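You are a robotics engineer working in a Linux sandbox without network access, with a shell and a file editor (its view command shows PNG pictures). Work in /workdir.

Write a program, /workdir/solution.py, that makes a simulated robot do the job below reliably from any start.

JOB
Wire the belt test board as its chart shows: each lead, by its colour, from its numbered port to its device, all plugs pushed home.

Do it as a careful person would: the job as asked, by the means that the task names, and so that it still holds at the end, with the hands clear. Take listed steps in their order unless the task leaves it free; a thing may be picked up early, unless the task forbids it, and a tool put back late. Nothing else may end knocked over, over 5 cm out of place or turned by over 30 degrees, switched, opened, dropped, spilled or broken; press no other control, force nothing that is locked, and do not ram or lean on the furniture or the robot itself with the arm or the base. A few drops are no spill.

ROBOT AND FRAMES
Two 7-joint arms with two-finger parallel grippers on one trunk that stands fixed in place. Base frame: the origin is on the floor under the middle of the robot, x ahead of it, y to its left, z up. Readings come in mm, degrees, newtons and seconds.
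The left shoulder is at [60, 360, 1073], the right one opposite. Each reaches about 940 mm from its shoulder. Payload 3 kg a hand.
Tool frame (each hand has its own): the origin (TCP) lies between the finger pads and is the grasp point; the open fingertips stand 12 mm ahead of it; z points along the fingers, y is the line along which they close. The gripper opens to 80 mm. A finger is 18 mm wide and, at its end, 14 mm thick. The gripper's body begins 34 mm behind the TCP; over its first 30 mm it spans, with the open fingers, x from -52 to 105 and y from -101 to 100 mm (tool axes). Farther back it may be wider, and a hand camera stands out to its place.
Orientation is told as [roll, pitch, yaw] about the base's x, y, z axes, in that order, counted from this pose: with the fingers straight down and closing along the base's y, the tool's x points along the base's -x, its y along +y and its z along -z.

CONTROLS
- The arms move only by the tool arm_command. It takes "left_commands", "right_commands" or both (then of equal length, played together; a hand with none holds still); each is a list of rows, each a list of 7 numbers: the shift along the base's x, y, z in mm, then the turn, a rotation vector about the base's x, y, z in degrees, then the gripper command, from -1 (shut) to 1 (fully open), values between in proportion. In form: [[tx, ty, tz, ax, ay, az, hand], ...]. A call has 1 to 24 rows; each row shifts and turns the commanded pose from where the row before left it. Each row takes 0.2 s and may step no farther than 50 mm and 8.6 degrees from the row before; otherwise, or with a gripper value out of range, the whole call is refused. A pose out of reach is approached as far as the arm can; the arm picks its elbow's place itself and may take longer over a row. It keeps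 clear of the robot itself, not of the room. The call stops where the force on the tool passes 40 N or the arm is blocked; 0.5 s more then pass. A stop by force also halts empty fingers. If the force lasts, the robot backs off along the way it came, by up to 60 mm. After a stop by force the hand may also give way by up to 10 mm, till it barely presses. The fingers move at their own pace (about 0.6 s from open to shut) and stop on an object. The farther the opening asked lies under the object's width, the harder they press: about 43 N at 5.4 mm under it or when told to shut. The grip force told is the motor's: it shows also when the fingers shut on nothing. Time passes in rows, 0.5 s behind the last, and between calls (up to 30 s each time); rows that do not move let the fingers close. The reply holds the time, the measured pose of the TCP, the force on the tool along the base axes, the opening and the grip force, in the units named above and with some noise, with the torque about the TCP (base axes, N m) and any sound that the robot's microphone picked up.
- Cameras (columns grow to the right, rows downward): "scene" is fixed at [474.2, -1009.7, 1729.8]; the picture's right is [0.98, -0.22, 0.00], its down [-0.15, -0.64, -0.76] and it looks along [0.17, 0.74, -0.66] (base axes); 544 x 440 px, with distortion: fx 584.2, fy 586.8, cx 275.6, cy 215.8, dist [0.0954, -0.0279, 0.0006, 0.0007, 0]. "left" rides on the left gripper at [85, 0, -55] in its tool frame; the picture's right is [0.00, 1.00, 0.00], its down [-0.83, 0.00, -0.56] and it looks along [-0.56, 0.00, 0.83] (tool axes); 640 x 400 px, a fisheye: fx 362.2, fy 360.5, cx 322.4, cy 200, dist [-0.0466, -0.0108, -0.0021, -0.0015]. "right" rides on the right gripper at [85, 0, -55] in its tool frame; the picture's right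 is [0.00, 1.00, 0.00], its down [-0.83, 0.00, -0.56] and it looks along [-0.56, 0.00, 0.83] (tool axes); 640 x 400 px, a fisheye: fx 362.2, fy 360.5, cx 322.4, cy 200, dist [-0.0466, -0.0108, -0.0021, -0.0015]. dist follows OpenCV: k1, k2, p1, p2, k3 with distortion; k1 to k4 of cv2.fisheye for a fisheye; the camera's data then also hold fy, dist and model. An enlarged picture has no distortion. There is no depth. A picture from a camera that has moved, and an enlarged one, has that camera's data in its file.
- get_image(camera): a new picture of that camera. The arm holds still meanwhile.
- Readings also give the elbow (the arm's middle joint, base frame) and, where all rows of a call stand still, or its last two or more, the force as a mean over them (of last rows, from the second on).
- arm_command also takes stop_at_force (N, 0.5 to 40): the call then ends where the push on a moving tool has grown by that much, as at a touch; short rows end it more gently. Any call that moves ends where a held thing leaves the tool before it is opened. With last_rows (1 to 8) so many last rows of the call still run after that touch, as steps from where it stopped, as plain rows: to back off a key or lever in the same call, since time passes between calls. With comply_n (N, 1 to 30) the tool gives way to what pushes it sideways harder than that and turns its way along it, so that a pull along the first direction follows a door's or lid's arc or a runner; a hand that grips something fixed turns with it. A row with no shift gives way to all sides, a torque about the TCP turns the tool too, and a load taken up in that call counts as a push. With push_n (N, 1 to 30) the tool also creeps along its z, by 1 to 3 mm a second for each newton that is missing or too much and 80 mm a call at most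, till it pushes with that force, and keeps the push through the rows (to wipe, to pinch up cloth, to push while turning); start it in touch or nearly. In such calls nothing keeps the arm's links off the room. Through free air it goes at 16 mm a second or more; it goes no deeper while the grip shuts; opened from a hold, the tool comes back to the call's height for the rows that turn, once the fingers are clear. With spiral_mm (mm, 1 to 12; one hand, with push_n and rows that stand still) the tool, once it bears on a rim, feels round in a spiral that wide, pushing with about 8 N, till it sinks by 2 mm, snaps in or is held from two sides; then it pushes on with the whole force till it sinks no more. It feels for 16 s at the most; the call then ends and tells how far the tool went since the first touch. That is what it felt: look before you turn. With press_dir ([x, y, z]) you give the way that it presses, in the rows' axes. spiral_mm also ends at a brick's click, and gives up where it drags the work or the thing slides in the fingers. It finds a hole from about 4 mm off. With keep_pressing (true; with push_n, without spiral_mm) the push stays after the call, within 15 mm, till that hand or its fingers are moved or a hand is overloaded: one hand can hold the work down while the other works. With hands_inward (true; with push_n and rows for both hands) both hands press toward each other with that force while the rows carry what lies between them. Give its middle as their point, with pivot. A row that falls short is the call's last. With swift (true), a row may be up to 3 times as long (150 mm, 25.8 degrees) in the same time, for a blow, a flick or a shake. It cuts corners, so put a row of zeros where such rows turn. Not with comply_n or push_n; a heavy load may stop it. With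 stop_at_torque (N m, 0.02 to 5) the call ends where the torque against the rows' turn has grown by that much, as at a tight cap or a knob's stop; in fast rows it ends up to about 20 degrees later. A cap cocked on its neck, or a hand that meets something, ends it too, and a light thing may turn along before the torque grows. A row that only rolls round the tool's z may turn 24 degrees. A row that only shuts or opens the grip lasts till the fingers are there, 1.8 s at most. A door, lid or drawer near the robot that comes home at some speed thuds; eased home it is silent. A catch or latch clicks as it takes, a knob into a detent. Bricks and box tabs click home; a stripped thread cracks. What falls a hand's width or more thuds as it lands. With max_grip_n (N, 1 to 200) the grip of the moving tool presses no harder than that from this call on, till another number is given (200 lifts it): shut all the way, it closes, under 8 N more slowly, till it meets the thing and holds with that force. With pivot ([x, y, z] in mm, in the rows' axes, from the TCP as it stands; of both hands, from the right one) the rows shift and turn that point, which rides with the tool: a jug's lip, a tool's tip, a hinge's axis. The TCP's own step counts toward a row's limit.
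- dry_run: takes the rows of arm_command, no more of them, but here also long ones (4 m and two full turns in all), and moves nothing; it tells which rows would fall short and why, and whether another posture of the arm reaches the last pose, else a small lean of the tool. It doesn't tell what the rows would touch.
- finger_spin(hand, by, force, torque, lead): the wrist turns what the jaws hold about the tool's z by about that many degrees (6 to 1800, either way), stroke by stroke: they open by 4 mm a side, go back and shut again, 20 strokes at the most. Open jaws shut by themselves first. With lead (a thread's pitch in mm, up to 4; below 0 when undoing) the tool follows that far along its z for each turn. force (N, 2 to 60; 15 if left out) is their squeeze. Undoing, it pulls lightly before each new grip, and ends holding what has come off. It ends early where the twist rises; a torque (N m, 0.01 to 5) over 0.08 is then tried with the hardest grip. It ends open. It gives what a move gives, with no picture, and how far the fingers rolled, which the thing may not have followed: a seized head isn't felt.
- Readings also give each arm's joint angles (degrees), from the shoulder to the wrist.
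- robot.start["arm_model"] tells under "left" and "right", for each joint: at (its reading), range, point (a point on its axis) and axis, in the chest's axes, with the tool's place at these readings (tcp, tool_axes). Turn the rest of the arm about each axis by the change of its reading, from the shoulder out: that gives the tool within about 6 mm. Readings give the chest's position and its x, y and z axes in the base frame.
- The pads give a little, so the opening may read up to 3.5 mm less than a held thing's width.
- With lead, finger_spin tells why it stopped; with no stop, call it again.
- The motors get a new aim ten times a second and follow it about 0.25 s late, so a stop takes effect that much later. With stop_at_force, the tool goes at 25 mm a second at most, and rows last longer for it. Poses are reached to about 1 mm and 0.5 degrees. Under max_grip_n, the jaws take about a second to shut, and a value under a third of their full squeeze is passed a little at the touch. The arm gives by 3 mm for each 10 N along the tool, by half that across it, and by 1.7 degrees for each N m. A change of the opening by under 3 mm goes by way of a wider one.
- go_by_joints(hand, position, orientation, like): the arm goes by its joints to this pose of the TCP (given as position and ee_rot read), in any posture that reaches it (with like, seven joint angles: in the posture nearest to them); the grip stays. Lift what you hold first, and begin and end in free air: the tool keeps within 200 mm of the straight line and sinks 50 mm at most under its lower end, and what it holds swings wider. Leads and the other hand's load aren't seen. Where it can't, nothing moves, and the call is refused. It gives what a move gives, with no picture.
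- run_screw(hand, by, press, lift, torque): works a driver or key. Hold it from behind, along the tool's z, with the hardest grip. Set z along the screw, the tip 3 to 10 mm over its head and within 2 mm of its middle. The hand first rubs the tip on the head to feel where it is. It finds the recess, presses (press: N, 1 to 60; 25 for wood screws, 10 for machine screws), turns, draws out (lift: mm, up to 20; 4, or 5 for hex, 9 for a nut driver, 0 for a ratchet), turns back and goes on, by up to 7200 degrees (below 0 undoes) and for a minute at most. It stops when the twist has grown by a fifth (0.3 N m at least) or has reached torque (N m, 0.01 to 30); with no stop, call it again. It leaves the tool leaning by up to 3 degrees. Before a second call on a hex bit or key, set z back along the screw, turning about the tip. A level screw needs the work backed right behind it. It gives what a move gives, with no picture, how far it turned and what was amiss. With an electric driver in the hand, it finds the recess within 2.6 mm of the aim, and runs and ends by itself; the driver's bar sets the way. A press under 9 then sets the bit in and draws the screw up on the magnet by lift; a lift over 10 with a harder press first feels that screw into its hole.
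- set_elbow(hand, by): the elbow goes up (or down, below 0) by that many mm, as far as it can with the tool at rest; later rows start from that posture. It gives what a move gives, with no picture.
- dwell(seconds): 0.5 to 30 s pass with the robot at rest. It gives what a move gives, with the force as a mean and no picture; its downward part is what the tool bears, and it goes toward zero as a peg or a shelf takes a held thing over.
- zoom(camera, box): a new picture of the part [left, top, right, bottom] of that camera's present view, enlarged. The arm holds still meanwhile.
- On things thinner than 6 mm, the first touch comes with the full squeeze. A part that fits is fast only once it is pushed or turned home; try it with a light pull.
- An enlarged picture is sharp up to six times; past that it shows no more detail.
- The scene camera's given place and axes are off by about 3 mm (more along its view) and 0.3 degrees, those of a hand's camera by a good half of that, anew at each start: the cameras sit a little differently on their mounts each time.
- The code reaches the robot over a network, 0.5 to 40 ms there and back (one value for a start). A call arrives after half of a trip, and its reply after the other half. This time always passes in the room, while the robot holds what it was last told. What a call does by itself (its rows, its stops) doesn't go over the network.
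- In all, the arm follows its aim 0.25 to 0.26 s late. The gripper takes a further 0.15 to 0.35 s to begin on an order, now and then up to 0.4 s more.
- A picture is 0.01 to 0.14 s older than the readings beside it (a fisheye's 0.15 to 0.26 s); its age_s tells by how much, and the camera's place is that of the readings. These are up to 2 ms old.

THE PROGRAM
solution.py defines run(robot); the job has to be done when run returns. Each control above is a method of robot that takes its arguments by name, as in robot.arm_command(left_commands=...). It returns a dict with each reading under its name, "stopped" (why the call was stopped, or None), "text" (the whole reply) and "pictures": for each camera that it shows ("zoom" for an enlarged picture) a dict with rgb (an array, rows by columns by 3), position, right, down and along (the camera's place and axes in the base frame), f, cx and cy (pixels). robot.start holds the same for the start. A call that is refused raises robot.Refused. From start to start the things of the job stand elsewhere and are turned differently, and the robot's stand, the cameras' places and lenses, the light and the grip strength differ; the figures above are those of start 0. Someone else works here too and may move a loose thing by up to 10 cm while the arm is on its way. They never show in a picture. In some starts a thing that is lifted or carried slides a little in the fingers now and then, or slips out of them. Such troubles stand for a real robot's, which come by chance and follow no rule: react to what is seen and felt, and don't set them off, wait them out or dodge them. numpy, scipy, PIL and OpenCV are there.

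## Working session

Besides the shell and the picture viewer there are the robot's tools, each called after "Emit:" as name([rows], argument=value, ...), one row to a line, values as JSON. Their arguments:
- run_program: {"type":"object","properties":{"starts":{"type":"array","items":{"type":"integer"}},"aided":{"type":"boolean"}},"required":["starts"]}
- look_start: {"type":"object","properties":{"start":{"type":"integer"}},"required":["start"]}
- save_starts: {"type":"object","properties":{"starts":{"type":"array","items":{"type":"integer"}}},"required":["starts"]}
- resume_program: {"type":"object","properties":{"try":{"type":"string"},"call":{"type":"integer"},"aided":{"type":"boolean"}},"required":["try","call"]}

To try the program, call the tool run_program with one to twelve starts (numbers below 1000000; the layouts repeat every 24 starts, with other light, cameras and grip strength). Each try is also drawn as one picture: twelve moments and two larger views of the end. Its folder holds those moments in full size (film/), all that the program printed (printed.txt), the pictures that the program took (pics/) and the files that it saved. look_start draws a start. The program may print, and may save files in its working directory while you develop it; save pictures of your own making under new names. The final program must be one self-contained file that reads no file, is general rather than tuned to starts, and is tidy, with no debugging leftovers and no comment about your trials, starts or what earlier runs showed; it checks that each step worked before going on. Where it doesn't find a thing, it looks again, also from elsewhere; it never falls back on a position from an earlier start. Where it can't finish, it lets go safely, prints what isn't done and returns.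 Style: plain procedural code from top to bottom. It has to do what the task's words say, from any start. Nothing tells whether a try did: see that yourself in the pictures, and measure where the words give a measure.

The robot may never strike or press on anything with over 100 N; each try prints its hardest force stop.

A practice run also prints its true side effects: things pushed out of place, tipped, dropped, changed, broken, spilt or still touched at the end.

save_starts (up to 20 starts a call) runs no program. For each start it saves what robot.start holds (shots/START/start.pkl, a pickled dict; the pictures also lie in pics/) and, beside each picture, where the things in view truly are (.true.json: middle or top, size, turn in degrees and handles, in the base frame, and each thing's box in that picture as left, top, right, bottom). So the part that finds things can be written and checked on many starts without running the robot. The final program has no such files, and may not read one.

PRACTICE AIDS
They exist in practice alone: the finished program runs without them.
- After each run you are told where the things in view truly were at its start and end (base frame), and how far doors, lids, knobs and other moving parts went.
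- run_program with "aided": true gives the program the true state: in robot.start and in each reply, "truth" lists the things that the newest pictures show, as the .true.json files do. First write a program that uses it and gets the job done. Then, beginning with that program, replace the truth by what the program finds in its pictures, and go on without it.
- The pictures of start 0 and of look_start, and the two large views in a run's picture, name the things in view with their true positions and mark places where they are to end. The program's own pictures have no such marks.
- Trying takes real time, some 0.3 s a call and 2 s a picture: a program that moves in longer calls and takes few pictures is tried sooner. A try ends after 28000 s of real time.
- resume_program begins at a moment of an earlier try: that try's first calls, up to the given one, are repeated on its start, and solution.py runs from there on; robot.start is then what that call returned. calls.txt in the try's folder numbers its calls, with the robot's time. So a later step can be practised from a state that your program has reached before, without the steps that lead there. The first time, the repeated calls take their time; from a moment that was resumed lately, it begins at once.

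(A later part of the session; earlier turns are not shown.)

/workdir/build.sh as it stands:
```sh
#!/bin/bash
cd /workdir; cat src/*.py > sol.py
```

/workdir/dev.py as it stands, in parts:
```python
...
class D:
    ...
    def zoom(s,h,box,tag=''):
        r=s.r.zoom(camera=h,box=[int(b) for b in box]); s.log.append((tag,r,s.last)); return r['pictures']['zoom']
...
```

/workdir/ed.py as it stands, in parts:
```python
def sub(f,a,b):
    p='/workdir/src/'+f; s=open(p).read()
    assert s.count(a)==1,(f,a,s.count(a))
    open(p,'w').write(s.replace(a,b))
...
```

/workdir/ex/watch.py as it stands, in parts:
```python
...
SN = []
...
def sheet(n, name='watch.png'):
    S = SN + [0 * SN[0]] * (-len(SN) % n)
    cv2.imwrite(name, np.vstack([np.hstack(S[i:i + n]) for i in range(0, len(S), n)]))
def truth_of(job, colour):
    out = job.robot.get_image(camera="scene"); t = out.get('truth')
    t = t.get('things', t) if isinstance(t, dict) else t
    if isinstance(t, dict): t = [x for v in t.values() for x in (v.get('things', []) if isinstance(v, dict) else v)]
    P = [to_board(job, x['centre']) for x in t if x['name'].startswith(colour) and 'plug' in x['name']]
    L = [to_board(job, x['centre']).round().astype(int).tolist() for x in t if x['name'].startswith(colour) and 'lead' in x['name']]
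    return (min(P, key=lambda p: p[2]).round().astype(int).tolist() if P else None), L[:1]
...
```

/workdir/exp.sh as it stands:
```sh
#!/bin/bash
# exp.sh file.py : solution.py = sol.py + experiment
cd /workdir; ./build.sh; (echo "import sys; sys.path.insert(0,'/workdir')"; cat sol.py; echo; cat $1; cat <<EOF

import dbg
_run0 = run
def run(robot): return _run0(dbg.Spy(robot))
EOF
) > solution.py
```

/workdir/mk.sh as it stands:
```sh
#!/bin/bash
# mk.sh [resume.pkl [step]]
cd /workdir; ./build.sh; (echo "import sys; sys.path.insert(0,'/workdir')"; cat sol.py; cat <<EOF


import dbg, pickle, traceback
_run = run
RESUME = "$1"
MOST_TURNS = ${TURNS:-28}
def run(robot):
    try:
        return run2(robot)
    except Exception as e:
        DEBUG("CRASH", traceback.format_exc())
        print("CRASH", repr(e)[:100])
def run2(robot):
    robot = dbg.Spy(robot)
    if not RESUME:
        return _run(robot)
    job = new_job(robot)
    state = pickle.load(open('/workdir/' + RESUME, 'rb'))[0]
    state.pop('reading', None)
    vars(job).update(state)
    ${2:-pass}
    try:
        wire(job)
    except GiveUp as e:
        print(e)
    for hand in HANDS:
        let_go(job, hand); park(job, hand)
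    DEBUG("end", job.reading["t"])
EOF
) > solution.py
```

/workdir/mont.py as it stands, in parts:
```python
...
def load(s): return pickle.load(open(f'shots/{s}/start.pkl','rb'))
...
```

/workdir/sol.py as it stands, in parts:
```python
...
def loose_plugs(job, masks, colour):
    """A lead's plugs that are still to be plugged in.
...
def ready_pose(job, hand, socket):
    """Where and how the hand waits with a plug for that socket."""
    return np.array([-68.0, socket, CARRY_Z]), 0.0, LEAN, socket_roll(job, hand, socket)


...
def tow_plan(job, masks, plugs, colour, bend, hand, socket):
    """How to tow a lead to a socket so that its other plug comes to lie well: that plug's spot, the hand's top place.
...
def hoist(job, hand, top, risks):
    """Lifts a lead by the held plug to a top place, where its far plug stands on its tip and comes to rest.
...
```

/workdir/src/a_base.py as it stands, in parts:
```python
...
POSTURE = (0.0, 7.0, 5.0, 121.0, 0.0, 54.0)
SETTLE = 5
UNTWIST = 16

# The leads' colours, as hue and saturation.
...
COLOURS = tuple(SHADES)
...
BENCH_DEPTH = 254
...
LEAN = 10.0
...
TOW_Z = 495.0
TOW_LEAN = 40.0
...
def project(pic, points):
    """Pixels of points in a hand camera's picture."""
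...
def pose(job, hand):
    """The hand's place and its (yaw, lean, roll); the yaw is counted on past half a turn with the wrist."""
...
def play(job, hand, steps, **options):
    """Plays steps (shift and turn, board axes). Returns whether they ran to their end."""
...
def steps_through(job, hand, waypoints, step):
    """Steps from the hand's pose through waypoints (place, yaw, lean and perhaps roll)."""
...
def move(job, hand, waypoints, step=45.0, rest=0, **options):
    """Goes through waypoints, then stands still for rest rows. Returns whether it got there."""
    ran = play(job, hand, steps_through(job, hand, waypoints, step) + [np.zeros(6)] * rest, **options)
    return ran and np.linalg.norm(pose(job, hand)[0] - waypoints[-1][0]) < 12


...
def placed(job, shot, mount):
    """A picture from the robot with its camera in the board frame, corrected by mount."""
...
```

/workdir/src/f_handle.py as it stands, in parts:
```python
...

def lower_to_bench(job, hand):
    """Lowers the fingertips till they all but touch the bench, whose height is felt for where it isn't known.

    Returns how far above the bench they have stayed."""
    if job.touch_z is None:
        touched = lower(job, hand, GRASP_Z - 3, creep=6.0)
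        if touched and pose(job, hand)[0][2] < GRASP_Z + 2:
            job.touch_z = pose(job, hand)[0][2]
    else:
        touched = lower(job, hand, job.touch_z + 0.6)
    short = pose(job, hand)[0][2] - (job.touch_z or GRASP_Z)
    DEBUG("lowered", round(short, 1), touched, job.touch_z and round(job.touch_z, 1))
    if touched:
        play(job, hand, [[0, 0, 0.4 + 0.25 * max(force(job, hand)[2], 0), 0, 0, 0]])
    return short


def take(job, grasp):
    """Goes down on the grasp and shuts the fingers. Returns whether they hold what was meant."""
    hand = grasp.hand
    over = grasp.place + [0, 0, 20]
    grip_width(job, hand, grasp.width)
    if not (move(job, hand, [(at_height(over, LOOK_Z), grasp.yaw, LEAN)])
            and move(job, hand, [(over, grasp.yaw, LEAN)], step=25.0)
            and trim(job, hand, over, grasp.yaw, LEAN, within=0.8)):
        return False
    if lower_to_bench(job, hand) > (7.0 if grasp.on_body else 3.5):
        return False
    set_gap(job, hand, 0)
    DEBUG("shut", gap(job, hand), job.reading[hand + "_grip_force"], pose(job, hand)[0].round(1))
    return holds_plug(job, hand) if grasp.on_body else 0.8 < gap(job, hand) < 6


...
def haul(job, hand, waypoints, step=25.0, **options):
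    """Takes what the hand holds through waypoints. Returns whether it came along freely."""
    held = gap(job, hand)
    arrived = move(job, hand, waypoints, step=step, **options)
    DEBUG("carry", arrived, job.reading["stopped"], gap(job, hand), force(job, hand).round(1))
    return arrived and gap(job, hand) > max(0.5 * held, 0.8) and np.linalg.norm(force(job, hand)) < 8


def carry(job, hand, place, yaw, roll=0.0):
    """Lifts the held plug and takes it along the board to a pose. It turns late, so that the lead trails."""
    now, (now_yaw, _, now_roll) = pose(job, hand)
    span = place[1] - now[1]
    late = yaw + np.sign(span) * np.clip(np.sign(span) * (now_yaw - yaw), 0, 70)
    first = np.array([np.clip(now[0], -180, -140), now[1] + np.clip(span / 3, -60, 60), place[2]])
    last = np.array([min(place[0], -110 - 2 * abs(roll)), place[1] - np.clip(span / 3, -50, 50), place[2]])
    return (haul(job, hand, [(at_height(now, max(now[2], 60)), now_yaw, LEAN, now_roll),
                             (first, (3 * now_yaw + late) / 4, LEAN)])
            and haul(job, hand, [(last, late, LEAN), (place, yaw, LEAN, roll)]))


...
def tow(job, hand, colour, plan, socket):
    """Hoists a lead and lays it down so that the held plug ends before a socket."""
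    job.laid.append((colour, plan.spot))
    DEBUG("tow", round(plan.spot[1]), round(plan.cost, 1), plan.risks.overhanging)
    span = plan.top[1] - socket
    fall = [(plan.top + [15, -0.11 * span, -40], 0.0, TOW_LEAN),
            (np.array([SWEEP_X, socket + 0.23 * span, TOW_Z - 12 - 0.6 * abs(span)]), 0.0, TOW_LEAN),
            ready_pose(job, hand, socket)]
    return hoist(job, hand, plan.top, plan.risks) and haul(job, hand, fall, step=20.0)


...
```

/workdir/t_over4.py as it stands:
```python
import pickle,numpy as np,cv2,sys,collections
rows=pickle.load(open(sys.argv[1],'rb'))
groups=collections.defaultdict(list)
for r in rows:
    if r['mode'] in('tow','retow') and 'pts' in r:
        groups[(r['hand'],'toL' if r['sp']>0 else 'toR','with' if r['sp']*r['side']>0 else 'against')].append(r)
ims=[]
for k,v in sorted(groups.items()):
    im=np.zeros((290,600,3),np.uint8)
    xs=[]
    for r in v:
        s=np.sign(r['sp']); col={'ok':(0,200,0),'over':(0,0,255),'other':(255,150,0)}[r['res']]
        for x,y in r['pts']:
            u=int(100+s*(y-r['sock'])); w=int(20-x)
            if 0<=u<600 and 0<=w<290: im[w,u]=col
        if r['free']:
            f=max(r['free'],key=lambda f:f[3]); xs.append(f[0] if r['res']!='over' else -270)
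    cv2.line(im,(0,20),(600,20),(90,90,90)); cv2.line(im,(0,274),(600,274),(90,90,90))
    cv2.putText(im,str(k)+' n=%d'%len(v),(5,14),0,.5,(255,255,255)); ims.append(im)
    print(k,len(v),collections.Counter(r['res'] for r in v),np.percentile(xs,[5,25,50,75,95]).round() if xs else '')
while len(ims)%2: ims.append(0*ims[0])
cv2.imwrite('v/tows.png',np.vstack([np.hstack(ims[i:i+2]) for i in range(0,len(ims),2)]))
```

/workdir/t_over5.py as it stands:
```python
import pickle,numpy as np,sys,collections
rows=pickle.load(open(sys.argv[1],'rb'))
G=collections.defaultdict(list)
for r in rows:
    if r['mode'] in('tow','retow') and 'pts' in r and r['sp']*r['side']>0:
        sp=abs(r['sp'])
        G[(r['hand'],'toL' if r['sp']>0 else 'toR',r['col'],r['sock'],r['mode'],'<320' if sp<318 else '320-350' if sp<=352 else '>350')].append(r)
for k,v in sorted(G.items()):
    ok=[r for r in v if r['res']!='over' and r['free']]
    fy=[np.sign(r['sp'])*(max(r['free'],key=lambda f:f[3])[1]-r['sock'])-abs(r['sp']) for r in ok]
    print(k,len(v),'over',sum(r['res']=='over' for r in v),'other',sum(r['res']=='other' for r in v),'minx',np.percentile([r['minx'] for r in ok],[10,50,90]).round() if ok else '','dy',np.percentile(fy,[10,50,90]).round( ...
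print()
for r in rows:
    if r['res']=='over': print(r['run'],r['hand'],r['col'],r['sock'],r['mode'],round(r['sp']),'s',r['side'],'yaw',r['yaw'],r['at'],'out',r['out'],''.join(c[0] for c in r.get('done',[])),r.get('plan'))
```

View /workdir/v/p149b.png

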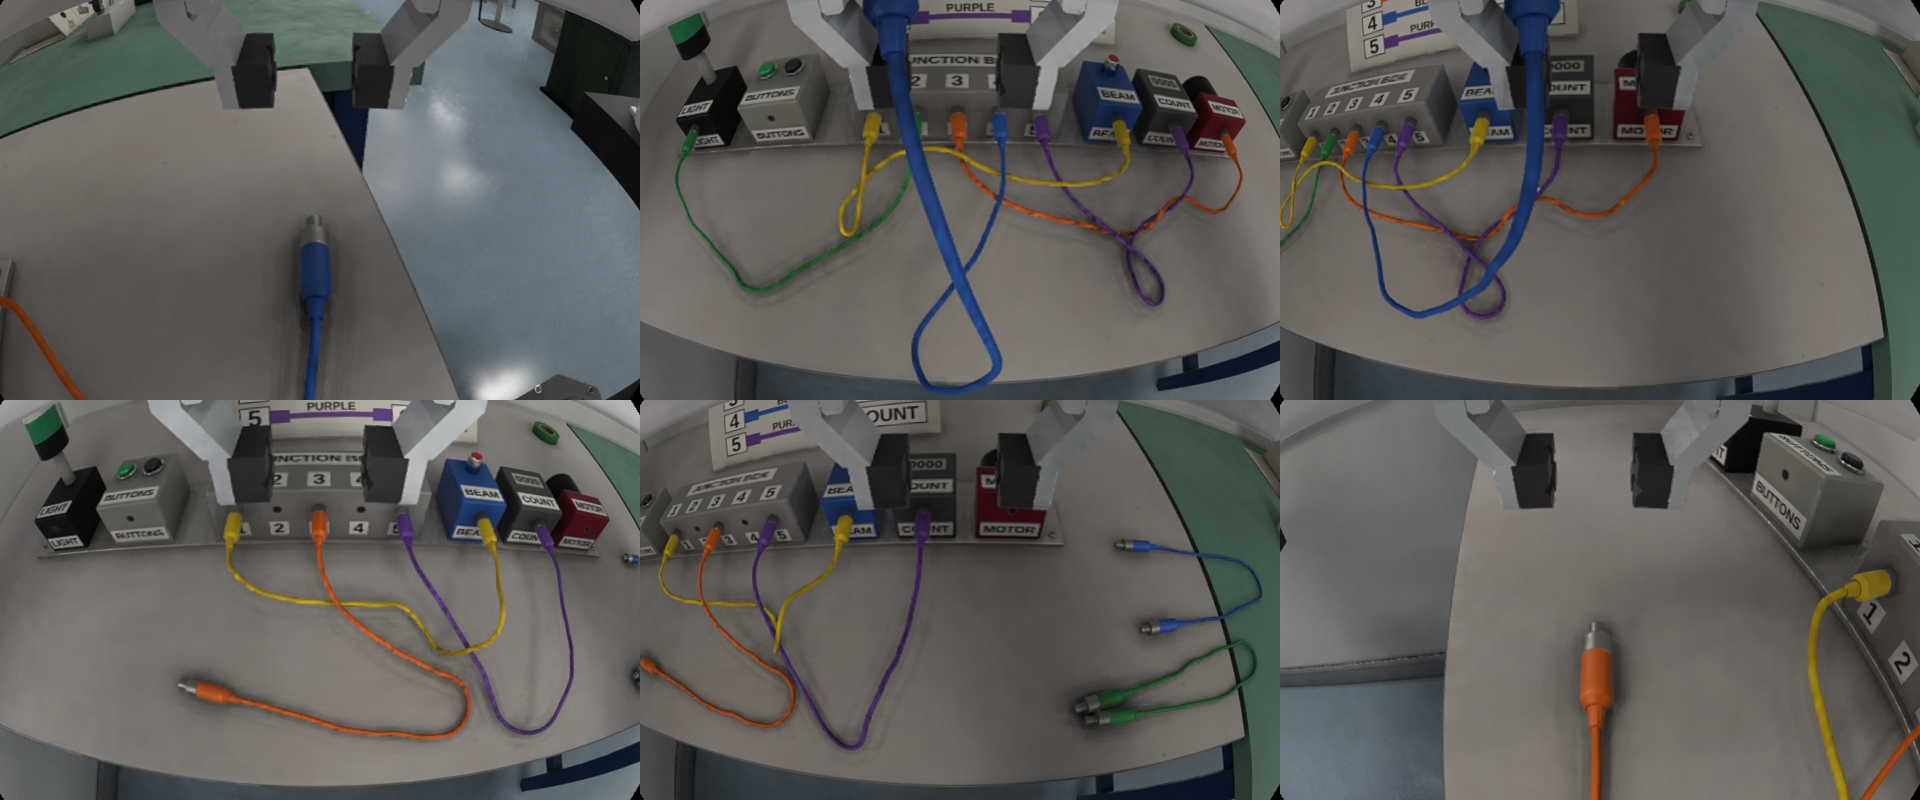

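```bash
cd /workdir && python3 t_over3.py 49 49 /tmp/rows49.pkl && python3 t_over4.py /tmp/rows49.pkl && python3 t_over5.py /tmp/rows49.pkl | tail -14; python3 - <<'EOF'
import glob,re,collections,numpy as np
G=collections.defaultdict(collections.Counter)
for f in glob.glob('/workdir/runs/0[34]*/log.txt'):
    L=[l for l in open(f) if not l.startswith('ELBOW')]; kind=None
    for i,l in enumerate(L):
        if l.startswith('closer'): kind='cable' if ('pull' in l or 'shift' in l) else 'plug'
        if l.startswith('lowered') and i+2<len(L):
            s=float(l.split()[1]); t=l.split()[2]
            b='touched' if t=='True' else '<=0.1' if s<=0.1 else '<=0.5' if s<=.5 else '<=1.0' if s<=1 else '<=1.6' if s<=1.6 else '>1.6'
            sh=next((x for x in L[i+1:i+3] if x.startswith('shut')),None)
            g=float(sh.split()[1]) if sh else -1
            G[kind,b]['stop' if L[i+1].startswith('STOP') else 'ok' if (11.5<g<16 if kind=='plug' else .8<g<6) else 'miss']+=1
for k,v in sorted(G.items()): print(k,dict(v))
EOF
```

```text
83 0
('L', 'toL', 'against') 3 Counter({'ok': 3}) [-174. -170. -166. -151. -138.]
('L', 'toL', 'with') 26 Counter({'ok': 19, 'other': 4, 'over': 3}) [-196. -151. -133. -121.  -89.]
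('R', 'toL', 'with') 23 Counter({'ok': 12, 'over': 9, 'other': 2}) [-160. -151. -140. -116.  -75.]
('R', 'toR', 'against') 4 Counter({'ok': 4}) [-152. -149. -135. -115.  -96.]
('R', 'toR', 'with') 25 Counter({'ok': 20, 'other': 5}) [-184. -146. -135. -127.  -62.]
('R', 'toR', 'purple', -84, 'tow', '320-350') 1 over 0 other 0 minx [-223. -223. -223.] dy [12. 12. 12.]

049_start144 R purple -255 tow 330 s 1 yaw -61 (-181, -50) out False  4
049_start144 R purple -255 retow 330 s 1 yaw 0 (0, -255) out True  6
049_start148 R purple -255 tow 300 s 1 yaw -71 (-136, -49) out False  3
049_start149 R purple -255 tow 320 s 1 yaw -73 (-149, -67) out False  4
049_start149 R purple -255 retow 320 s 1 yaw 0 (0, -255) out True  6
049_start154 R purple -255 tow 310 s 1 yaw -70 (-205, 40) out False  4
049_start154 R purple -255 retow 270 s 1 yaw 0 (0, -255) out True  6
049_start155 R purple -255 tow 310 s 1 yaw -72 (-163, -14) out False  5
049_start157 L orange 0 tow 340 s 1 yaw -72 (-194, 247) out False p 6
049_start159 L yellow 84 tow 330 s 1 yaw -110 (-126, 143) out False op 9
049_start159 L yellow 84 retow 330 s 1 yaw 0 (0, 84) out True op 11
049_start165 R purple -255 tow 330 s 1 yaw -77 (-132, -48) out False  4
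('cable', '<=0.1') {'ok': 38}
('cable', '<=0.5') {'ok': 26}
('cable', '<=1.0') {'ok': 34}
('cable', '<=1.6') {'ok': 18}
('cable', '>1.6') {'ok': 8}
('cable', 'touched') {'ok': 72, 'miss': 15}
('plug', '<=0.1') {'ok': 177, 'stop': 5}
('plug', '<=0.5') {'ok': 216}
('plug', '<=1.0') {'ok': 219, 'miss': 1}
('plug', '<=1.6') {'ok': 208}
('plug', '>1.6') {'ok': 70}
('plug', 'touched') {'ok': 56, 'miss': 2}
```

View /workdir/v/tows.png

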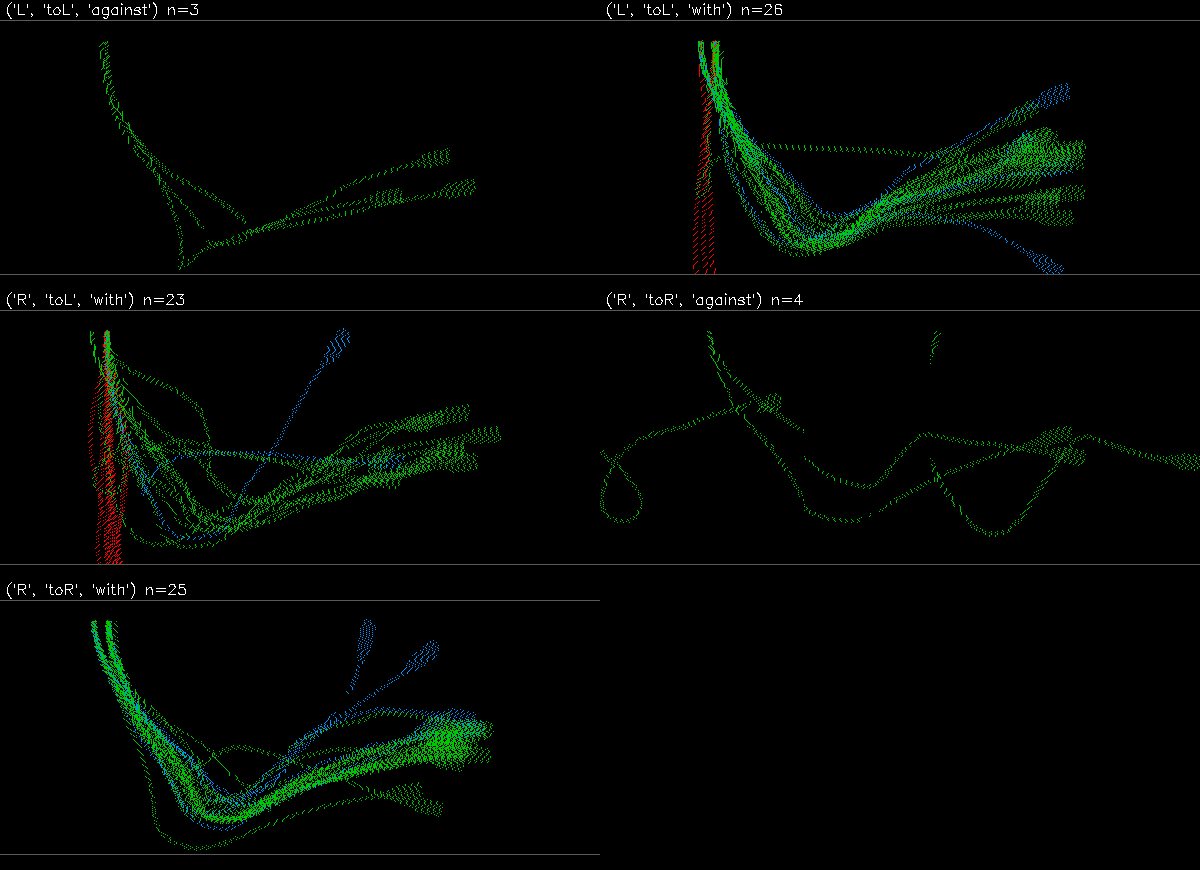

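```bash
cd /workdir && cp -r src src_v11 && cp src_v10/* src/ && cat ex/common.py > ex/watch.py; cat >> ex/watch.py <<'EOF'
def far(job):
    out = job.robot.zoom(camera='scene', box=[100, 60, 400, 300]); t = out.get('truth')
    t = t.get('things', t) if isinstance(t, dict) else t
    if isinstance(t, dict): t = [x for v in t.values() for x in (v.get('things', []) if isinstance(v, dict) else v)]
    P = [x for x in t if x['name'].startswith('purple') and 'plug' in x['name']]
    return min(P, key=lambda p: p['centre'][2]) if P else None
def snap(job, tag, y, r=55, z=30.0):
    pic = placed(job, job.robot.get_image(camera='scene')['pictures']['scene'], np.zeros(6)) if not SN else snap.pic
    snap.pic = pic
    c = project(pic, np.array([-150.0, y, z]))
    z = job.robot.zoom(camera='scene', box=[int(c[0]-r), int(c[1]-r), int(c[0]+r), int(c[1]+r)])['pictures']['zoom']['rgb']
    im = cv2.resize(z[..., ::-1], (230, 190), interpolation=cv2.INTER_AREA); cv2.putText(im, tag, (3, 14), 0, .45, (0, 0, 255), 1); SN.append(im)
def run(robot):
    job, masks = dbg.load('/workdir/runs/039_start121/closer03.pkl')
    job.robot = robot; job.reading = robot.start; job.grip['right'] = -1.0
    plugs = [p for c in COLOURS for p in loose_plugs(job, masks, c)]
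    hand, socket = 'right', -255.0
    plan = tow_plan(job, masks, plugs, 'purple', 1, hand, socket)
    snap(job, 'start', 110)
    hoist(job, hand, plan.top, plan.risks)
    x, span = plan.top[0] + 15, plan.top[1] - socket
    fall = [(np.array([x, socket + 0.89 * span, TOW_Z - 40]), 0.0, TOW_LEAN),
            (np.array([x, socket + 0.23 * span, TOW_Z - 12 - 0.6 * abs(span)]), 0.0, (TOW_LEAN + LEAN) / 2),
            ready_pose(job, hand, socket)]
    move(job, hand, fall[:1], step=20.0)
    for k in range(11):
        snap(job, str(k), 110); time.sleep(0.25)
    steps = steps_through(job, hand, fall[1:], 20.0)
    for part in np.split(np.array(steps), [12, 16, 20]):
        play(job, hand, part)
        snap(job, str(pose(job, hand)[0].round()), socket + 250, 90)
    sheet(8)
EOF
./exp.sh ex/watch.py
```

```text
(no output)
```

Emit:
resume_program(try="039_start121", call=88)

```text
start 121: the program ran to its end; ended at 173 s after 24 calls; force stops 0; side effects: wi purple lead a is still touched; picture: runs/050_start121/film.png
truly, at the start (base frame, mm): yellow lead middle [626.0, 355.0, 743.0]; yellow plug middle [687.0, 225.0, 747.0], turned 35.0 degrees; yellow plug middle [726.0, 252.0, 747.0], turned -146.0 degrees; green lead middle [571.0, -326.0, 743.0]; green plug middle [559.0, -183.0, 747.0], turned 19.0 degrees; green plug middle [607.0, -187.0, 747.0], turned -4.0 degrees; orange lead middle [704.0, 236.0, 745.0]; orange plug middle [678.0, 97.0, 747.0], turned 0.0 degrees; orange plug middle [726.0, 96.0, 747.0], turned 180.0 degrees; blue lead middle [746.0, -360.0, 743.0]; blue plug middle [679.0, -243.0, 747.0], turned -146.0 degrees; blue plug middle [719.0, -217.0, 747.0], turned -149.0 degrees; purple lead middle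 [656.0, 87.0, 743.0]; purple plug middle [641.0, -44.0, 747.0], turned -14.0 degrees; purple plug middle [687.0, -56.0, 747.0], turned 165.0 degrees
truly, at the end (base frame, mm): yellow lead middle [626.0, 354.0, 743.0]; yellow plug middle [687.0, 225.0, 748.0], turned 37.0 degrees; yellow plug middle [726.0, 252.0, 748.0], turned -147.0 degrees; green lead middle [632.0, -570.0, 743.0]; green plug middle [589.0, -431.0, 748.0], turned -1.0 degrees; green plug middle [659.0, -428.0, 748.0], turned -177.0 degrees; orange lead middle [706.0, 235.0, 745.0]; orange plug middle [705.0, 97.0, 748.0], turned -179.0 degrees; orange plug middle [726.0, 96.0, 747.0], turned 180.0 degrees; blue lead middle [743.0, -640.0, 743.0]; blue plug middle [685.0, -508.0, 748.0], turned -168.0 degrees; blue plug middle [779.0, -497.0, 748.0], turned -166.0 degrees; purple lead middle [588.0, -131.0, 763.0]; purple plug middle [722.0, -255.0, 820.0], turned 93.0 degrees; purple plug middle [619.0, 87.0, 748.0], turned 150.0 degrees; wiring chart middle [1071.0, 24.0, 873.0], turned -98.0 degrees
```

View /workdir/runs/050_start121/watch.png

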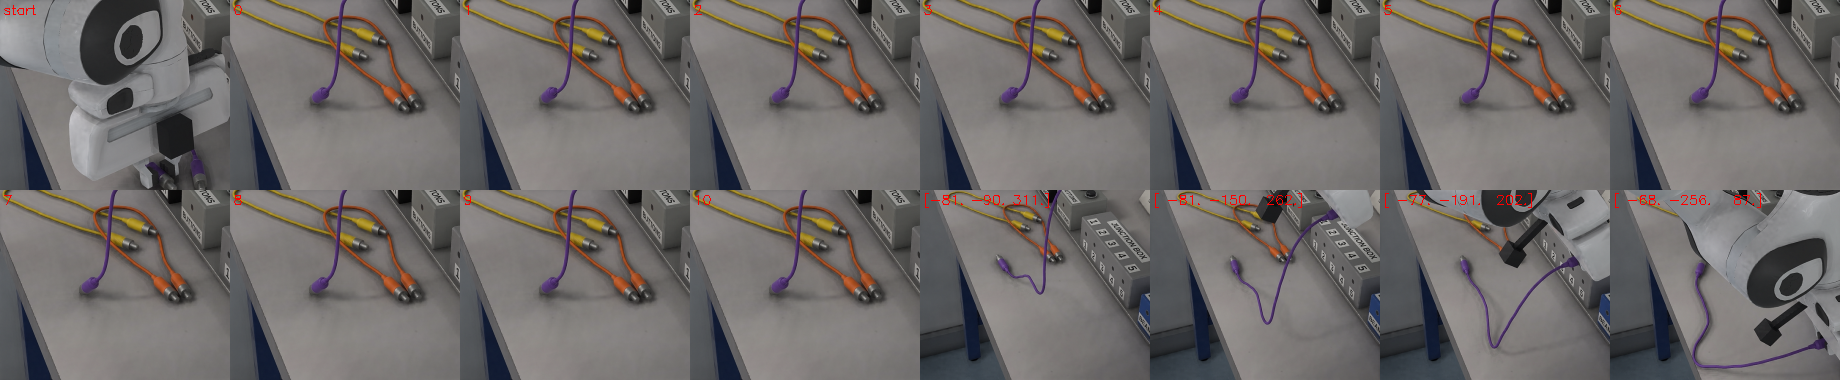

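```bash
cd /workdir && diff -r src src_v10 && echo src_is_v10; cp final_v10.py solution.py; ls runs | tail -3; grep -n "CARRY_Z\|LOOK_Z" src/*.py; grep -n "def park" -A22 src/*.py
```

```text
src_is_v10
049_start162
049_start165
050_start121
src/a_base.py:55:LOOK_Z = 115.0
src/a_base.py:56:CARRY_Z = 88.0
src/d_survey.py:199:    travel(job, hand, np.array([-45.0, socket, LOOK_Z + 10]), 0.0, rest=SETTLE)
src/e_plan.py:191:    return np.array([-68.0, socket, CARRY_Z]), 0.0, LEAN, socket_roll(job, hand, socket)
src/f_handle.py:6:    waypoints = [(at_height(now, LOOK_Z), *angles)] if now[2] < LOOK_Z - 5 else []
src/f_handle.py:30:    if not travel(job, hand, at_height(grasp.place, LOOK_Z), grasp.yaw, rest=2):
src/f_handle.py:75:    if not (move(job, hand, [(at_height(over, LOOK_Z), grasp.yaw, LEAN)])
src/f_handle.py:91:    if not (travel(job, hand, at_height(place, LOOK_Z), 0.0, rest=3)
src/f_handle.py:164:            for share, z, turned in ((0.42, 0.91 * TOW_Z, 0.45), (0.77, 0.64 * TOW_Z, 0.85), (1.0, CARRY_Z, 1.0))]
src/f_handle.py:173:    if place[2] < LOOK_Z:
src/f_handle.py:175:        up = at_height(off, LOOK_Z)
src/f_handle.py:218:        if (carry(job, hand, at_height(spot, CARRY_Z), yaw) if job.plugged[colour]
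src/f_handle.py:235:    way = [(place, 0.0, lean, roll) for place in (at_height(before - [4.0, 0, 0], CARRY_Z - 8), before)]
src/f_handle.py:265:        move(job, hand, [(drawn, *angles), (at_height(drawn, CARRY_Z - 8), *angles)], step=5.0)
src/b_board.py:59:def park(job, hand):
src/b_board.py-60-    """Takes the hand up and out of the other one's way."""
src/b_board.py-61-    rest = to_board(job, [480.0, 380.0 * SIDE[hand], 1000.0])
src/b_board.py-62-    place, (yaw, lean, _) = pose(job, hand)
src/b_board.py-63-    if np.linalg.norm(place - rest) > 30:
src/b_board.py-64-        move(job, hand, [(at_height(place, max(place[2], rest[2] - 110)), yaw, lean), (rest, 0.0, 0.0)])
src/b_board.py-65-
src/b_board.py-66-
```

```bash
cd /workdir && python3 - <<'EOF'
s=open('ex/watch.py').read()
s=s[:s.index('def run(robot):')]+'''def run(robot):
    job, masks = dbg.load('/workdir/runs/039_start121/closer03.pkl')
    job.robot = robot; job.reading = robot.start; job.grip['right'] = -1.0
    plugs = [p for c in COLOURS for p in loose_plugs(job, masks, c)]
    hand, socket = 'right', -255.0
    plan = tow_plan(job, masks, plugs, 'purple', 1, hand, socket)
    failed = False
    for dx in DXS:
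        risks = Record(overhanging=failed, may_snag=False, outside=np.array([-BENCH_DEPTH - 60.0, socket, 130.0]))
        hoist(job, hand, plan.top, risks)
        x, span = plan.top[0] + 15, plan.top[1] - socket
        fall = [(np.array([plan.top[0] + dx, socket + 0.89 * span, TOW_Z - 40]), 0.0, TOW_LEAN),
                (np.array([x, socket + 0.23 * span, TOW_Z - 12 - 0.6 * abs(span)]), 0.0, (TOW_LEAN + LEAN) / 2),
                ready_pose(job, hand, socket)]
        steps = np.array(steps_through(job, hand, fall, 20.0))
        for part in np.split(steps, [len(steps) - 16]):
            play(job, hand, part)
            snap(job, 'dx %d z %d' % (dx, pose(job, hand)[0][2]), socket + 270, 80)
        far, lead = truth_of(job, 'purple')
        print(dx, far, lead)
        failed = bool(lead and lead[0][2] < -5) or bool(far and far[2] < -10)
    sheet(6)
DXS = (55, -35, 55, -35, 55, -10)
'''
open('ex/watch.py','w').write(s)
EOF
./exp.sh ex/watch.py
```

```text
(no output)
```

Emit:
resume_program(try="039_start121", call=88, aided=true)

```text
start 121: the program ran to its end; ended at 260 s after 49 calls; force stops 0; side effects: wi purple lead a is still touched; picture: runs/051_start121/film.png
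truly, at the start (base frame, mm): yellow lead middle [626.0, 355.0, 743.0]; yellow plug middle [687.0, 225.0, 747.0], turned 35.0 degrees; yellow plug middle [726.0, 252.0, 747.0], turned -146.0 degrees; green lead middle [571.0, -326.0, 743.0]; green plug middle [559.0, -183.0, 747.0], turned 19.0 degrees; green plug middle [607.0, -187.0, 747.0], turned -4.0 degrees; orange lead middle [704.0, 236.0, 745.0]; orange plug middle [678.0, 97.0, 747.0], turned 0.0 degrees; orange plug middle [726.0, 96.0, 747.0], turned 180.0 degrees; blue lead middle [746.0, -360.0, 743.0]; blue plug middle [679.0, -243.0, 747.0], turned -146.0 degrees; blue plug middle [719.0, -217.0, 747.0], turned -149.0 degrees; purple lead middle [656.0, 87.0, 743.0]; purple plug middle [641.0, -44.0, 747.0], turned -14.0 degrees; purple plug middle [687.0, -56.0, 747.0], turned 165.0 degrees
truly, at the end (base frame, mm): yellow lead middle [626.0, 355.0, 743.0]; yellow plug middle [687.0, 225.0, 748.0], turned 38.0 degrees; yellow plug middle [726.0, 252.0, 747.0], turned -146.0 degrees; green lead middle [632.0, -570.0, 743.0]; green plug middle [589.0, -431.0, 748.0], turned -1.0 degrees; green plug middle [659.0, -428.0, 748.0], turned -177.0 degrees; orange lead middle [705.0, 236.0, 745.0]; orange plug middle [678.0, 96.0, 748.0], turned 1.0 degrees; orange plug middle [726.0, 96.0, 747.0], turned 180.0 degrees; blue lead middle [743.0, -640.0, 743.0]; blue plug middle [685.0, -508.0, 748.0], turned -168.0 degrees; blue plug middle [779.0, -497.0, 748.0], turned -166.0 degrees; purple lead middle [606.0, -111.0, 759.0]; purple plug middle [722.0, -255.0, 818.0], turned 120.0 degrees; purple plug middle [650.0, 110.0, 748.0], turned 148.0 degrees; wiring chart middle [1071.0, 24.0, 873.0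], turned -98.0 degrees
55 [-244, 57, 9] [[-225, -158, 21]]
-35 [-156, 101, 9] [[-189, -120, 22]]
55 [-147, 96, 9] [[-188, -122, 22]]
-35 [-142, 97, 9] [[-185, -121, 21]]
55 [-137, 80, 9] [[-189, -130, 20]]
-10 [-135, 109, 9] [[-179, -112, 20]]
```

View /workdir/runs/051_start121/watch.png

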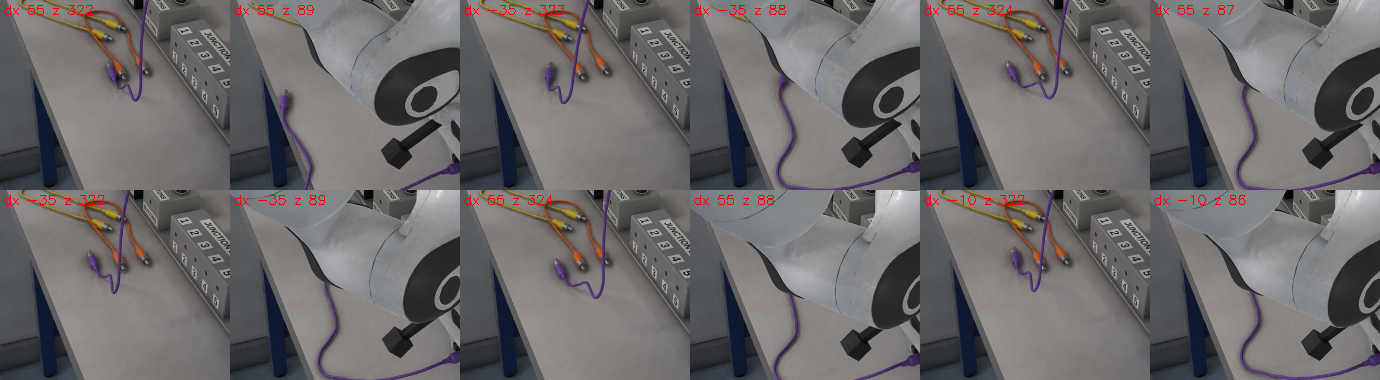

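```bash
cd /workdir && grep -n -B12 "^inspect purple -255 None" runs/039_start131/log.txt | grep -v -E "ELBOW|leads" | cut -c1-130 | head -14; cat > e_v12.py <<'EOF'
from ed import *
sub("a_base.py", "SETTLE = 5\n", "SETTLE = 5\nCALM = 18\n")
sub("a_base.py", "CARRY_Z = 88.0\n", "CARRY_Z = 88.0\nPASS_Z = 128.0\n")
sub("f_handle.py", '''    """Hoists a lead and lays it down so that the held plug ends before a socket."""
''', '''    """Hoists a lead and lays it down so that the held plug ends before a socket.

    The far plug is given time to calm down once it leans on the bench, or it might roll away."""
''')
sub("f_handle.py", """    fall = [(np.array([x, socket + 0.89 * span, TOW_Z - 40]), 0.0, TOW_LEAN),
            (np.array([x, socket + 0.23 * span, TOW_Z - 12 - 0.6 * abs(span)]), 0.0, (TOW_LEAN + LEAN) / 2),
            ready_pose(job, hand, socket)]
    return hoist(job, hand, plan.top, plan.risks) and haul(job, hand, fall, step=20.0)
""", """    touchdown = [(np.array([x, socket + 0.85 * span, TOW_Z - 55]), 0.0, TOW_LEAN)]
    fall = [(np.array([x, socket + 0.23 * span, TOW_Z - 12 - 0.6 * abs(span)]), 0.0, (TOW_LEAN + LEAN) / 2),
            ready_pose(job, hand, socket)]
    return (hoist(job, hand, plan.top, plan.risks) and haul(job, hand, touchdown, step=20.0, rest=CALM)
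            and haul(job, hand, fall, step=20.0))
""")
sub("f_handle.py", '''    """Lifts the held plug and takes it along the board to a pose. It turns late, so that the lead trails."""
''', '''    """Takes the held plug along the board to a pose, over the loops of other leads.

    It turns late, so that the lead trails."""
''')
sub("f_handle.py", "now[1] + np.clip(span / 3, -60, 60), place[2]])", "now[1] + np.clip(span / 3, -60, 60), height])")
sub("f_handle.py", "place[1] - np.clip(span / 3, -50, 50), place[2]])", "place[1] - np.clip(span / 3, -50, 50), height])")
sub("f_handle.py", "    span = place[1] - now[1]\n    late", "    span = place[1] - now[1]\n    height = min(place[2] + abs(span) / 4, PASS_Z)\n    late")
sub("f_handle.py", '''def lower_to_bench(job, hand):
    """Lowers the fingertips till they all but touch the bench, whose height is felt for where it isn't known.
''', '''def lower_to_bench(job, hand, clearance):
    """Lowers the fingertips to that clearance over the bench, whose height is felt for where it isn't known.
''')
sub("f_handle.py", "job.touch_z + 0.6)", "job.touch_z + clearance)")
sub("f_handle.py", "[[0, 0, 0.4 + 0.25 * max(", "[[0, 0, clearance - 0.2 + 0.25 * max(")
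sub("f_handle.py", "    if lower_to_bench(job, hand) > (7.0 if grasp.on_body else 3.5):\n", "    clearance, highest = (1.8, 7.0) if grasp.on_body else (0.6, 3.5)\n    if lower_to_bench(job, hand, clearance) > highest:\n")
EOF
PYTHONPATH=. python3 e_v12.py && diff -r src_v10 src | grep -c '^[<>]'; python3 - <<'EOF'
import glob,re,collections,numpy as np
G=collections.defaultdict(collections.Counter); P=collections.defaultdict(list)
for f in glob.glob('/workdir/runs/0[34]*/log.txt'):
    T=open(f).read().split('\nplan ')
    for t in T:
        if 'direct' not in t.split('\n')[0]: continue
        m=re.search(r'lowered (\S+) False',t); s=re.search(r'shut (\S+)',t)
        if not m or not s or not 11.5<float(s[1])<16: continue
        h=float(m[1]); b='<=0.5' if h<=.5 else '<=1.3' if h<=1.3 else '<=2' if h<=2 else '>2'
        ps=re.findall(r'\npush .* (True|False)',t); ft=re.search(r'\nfit \[([^\]]*)\]',t)
        G[b]['first' if ps[:1]==['True'] else 'later' if 'True' in ps else 'none']+=1
        if ft and ps: P[b].append([float(x) for x in ft[1].split()]+[float(s[1])])
for k in sorted(G): print(k,dict(G[k]),np.median(P[k],0).round(1),np.percentile(np.abs(np.array(P[k])-np.median(P[k],0)),90,axis=0).round(1))
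EOF
```

```text
116-plan 13 t=622 real 1014 n312 R orange>-345 direct c5.1 yaw -20 s1 w70 b4 at -161,-195
117-closer 13 t=628 real 1021 n315 R orange>-345 direct c9.1 yaw -10 s1 w47 b4 at -164,-215
118-lowered 0.8 False 14.5
119-shut 13.9 31.9 [-164.9 -216.6   14.8]
120-carry True None 13.9 [ 1.5  0.4 -0.8]
121-carry True None 13.9 [-0.3  1.6 -0.7]
122-fit [-10.88  -0.41  -0.6   -2.77  -1.16] 1.0
123-spot (array([-160., -368.,   14.]), np.float64(-90.0))
124-carry True None 13.8 [ 3.3  6.1 -0.1]
125-carry True None 13.9 [14.7 22.3 -6.1]
126-seated purple -255 0.0 true None
127-fit [-0.  0.  0.  0.  0.] -0.0
128:inspect purple -255 None true None
33
<=0.5 {'first': 251, 'none': 50} [-0.   0.6 -0.7 -2.2  0.4 14. ] [2.8 1.  1.4 3.1 0.7 0.3]
<=1.3 {'first': 238, 'none': 43, 'later': 1} [ 0.1  0.7 -1.4 -2.   0.4 14. ] [3.2 0.9 1.4 3.2 0.7 0.3]
<=2 {'none': 26, 'first': 63, 'later': 2} [-0.1  0.6 -1.7 -2.   0.4 14. ] [3.4 1.1 1.6 5.5 0.7 0.4]
>2 {'first': 14, 'none': 3} [ 1.2  0.7 -2.6 -1.5  0.3 13.8] [2.1 1.1 1.4 1.  0.8 0.3]
```

```bash
cd /workdir && sed -i 's/(1.8, 7.0) if grasp.on_body/(1.4, 7.0) if grasp.on_body/' src/f_handle.py && diff -r src_v10 src; TURNS=70 ./mk.sh; python3 -m py_compile solution.py && awk 'length>120' sol.py | grep -v DEBUG | wc -l
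```

```text
diff -r src_v10/a_base.py src/a_base.py
22a23
> CALM = 18
56a58
> PASS_Z = 128.0
diff -r src_v10/f_handle.py src/f_handle.py
53,54c53,54
< def lower_to_bench(job, hand):
<     """Lowers the fingertips till they all but touch the bench, whose height is felt for where it isn't known.
---
> def lower_to_bench(job, hand, clearance):
>     """Lowers the fingertips to that clearance over the bench, whose height is felt for where it isn't known.
62c62
<         touched = lower(job, hand, job.touch_z + 0.6)
---
>         touched = lower(job, hand, job.touch_z + clearance)
66c66
<         play(job, hand, [[0, 0, 0.4 + 0.25 * max(force(job, hand)[2], 0), 0, 0, 0]])
---
>         play(job, hand, [[0, 0, clearance - 0.2 + 0.25 * max(force(job, hand)[2], 0), 0, 0, 0]])
79c79,80
<     if lower_to_bench(job, hand) > (7.0 if grasp.on_body else 3.5):
---
>     clearance, highest = (1.4, 7.0) if grasp.on_body else (0.6, 3.5)
>     if lower_to_bench(job, hand, clearance) > highest:
109c110,112
<     """Lifts the held plug and takes it along the board to a pose. It turns late, so that the lead trails."""
---
>     """Takes the held plug along the board to a pose, over the loops of other leads.
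> 
>     It turns late, so that the lead trails."""
111a115
>     height = min(place[2] + abs(span) / 4, PASS_Z)
113,114c117,118
<     first = np.array([np.clip(now[0], -180, -140), now[1] + np.clip(span / 3, -60, 60), place[2]])
<     last = np.array([min(place[0], -110 - 2 * abs(roll)), place[1] - np.clip(span / 3, -50, 50), place[2]])
---
>     first = np.array([np.clip(now[0], -180, -140), now[1] + np.clip(span / 3, -60, 60), height])
>     last = np.array([min(place[0], -110 - 2 * abs(roll)), place[1] - np.clip(span / 3, -50, 50), height])
150c154,156
<     """Hoists a lead and lays it down so that the held plug ends before a socket."""
---
>     """Hoists a lead and lays it down so that the held plug ends before a socket.
> 
>     The far plug is given time to calm down once it leans on the bench, or it might roll away."""
154,155c160,161
<     fall = [(np.array([x, socket + 0.89 * span, TOW_Z - 40]), 0.0, TOW_LEAN),
<             (np.array([x, socket + 0.23 * span, TOW_Z - 12 - 0.6 * abs(span)]), 0.0, (TOW_LEAN + LEAN) / 2),
---
>     touchdown = [(np.array([x, socket + 0.85 * span, TOW_Z - 55]), 0.0, TOW_LEAN)]
>     fall = [(np.array([x, socket + 0.23 * span, TOW_Z - 12 - 0.6 * abs(span)]), 0.0, (TOW_LEAN + LEAN) / 2),
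157c163,164
<     return hoist(job, hand, plan.top, plan.risks) and haul(job, hand, fall, step=20.0)
---
>     return (hoist(job, hand, plan.top, plan.risks) and haul(job, hand, touchdown, step=20.0, rest=CALM)
>             and haul(job, hand, fall, step=20.0))
0
```

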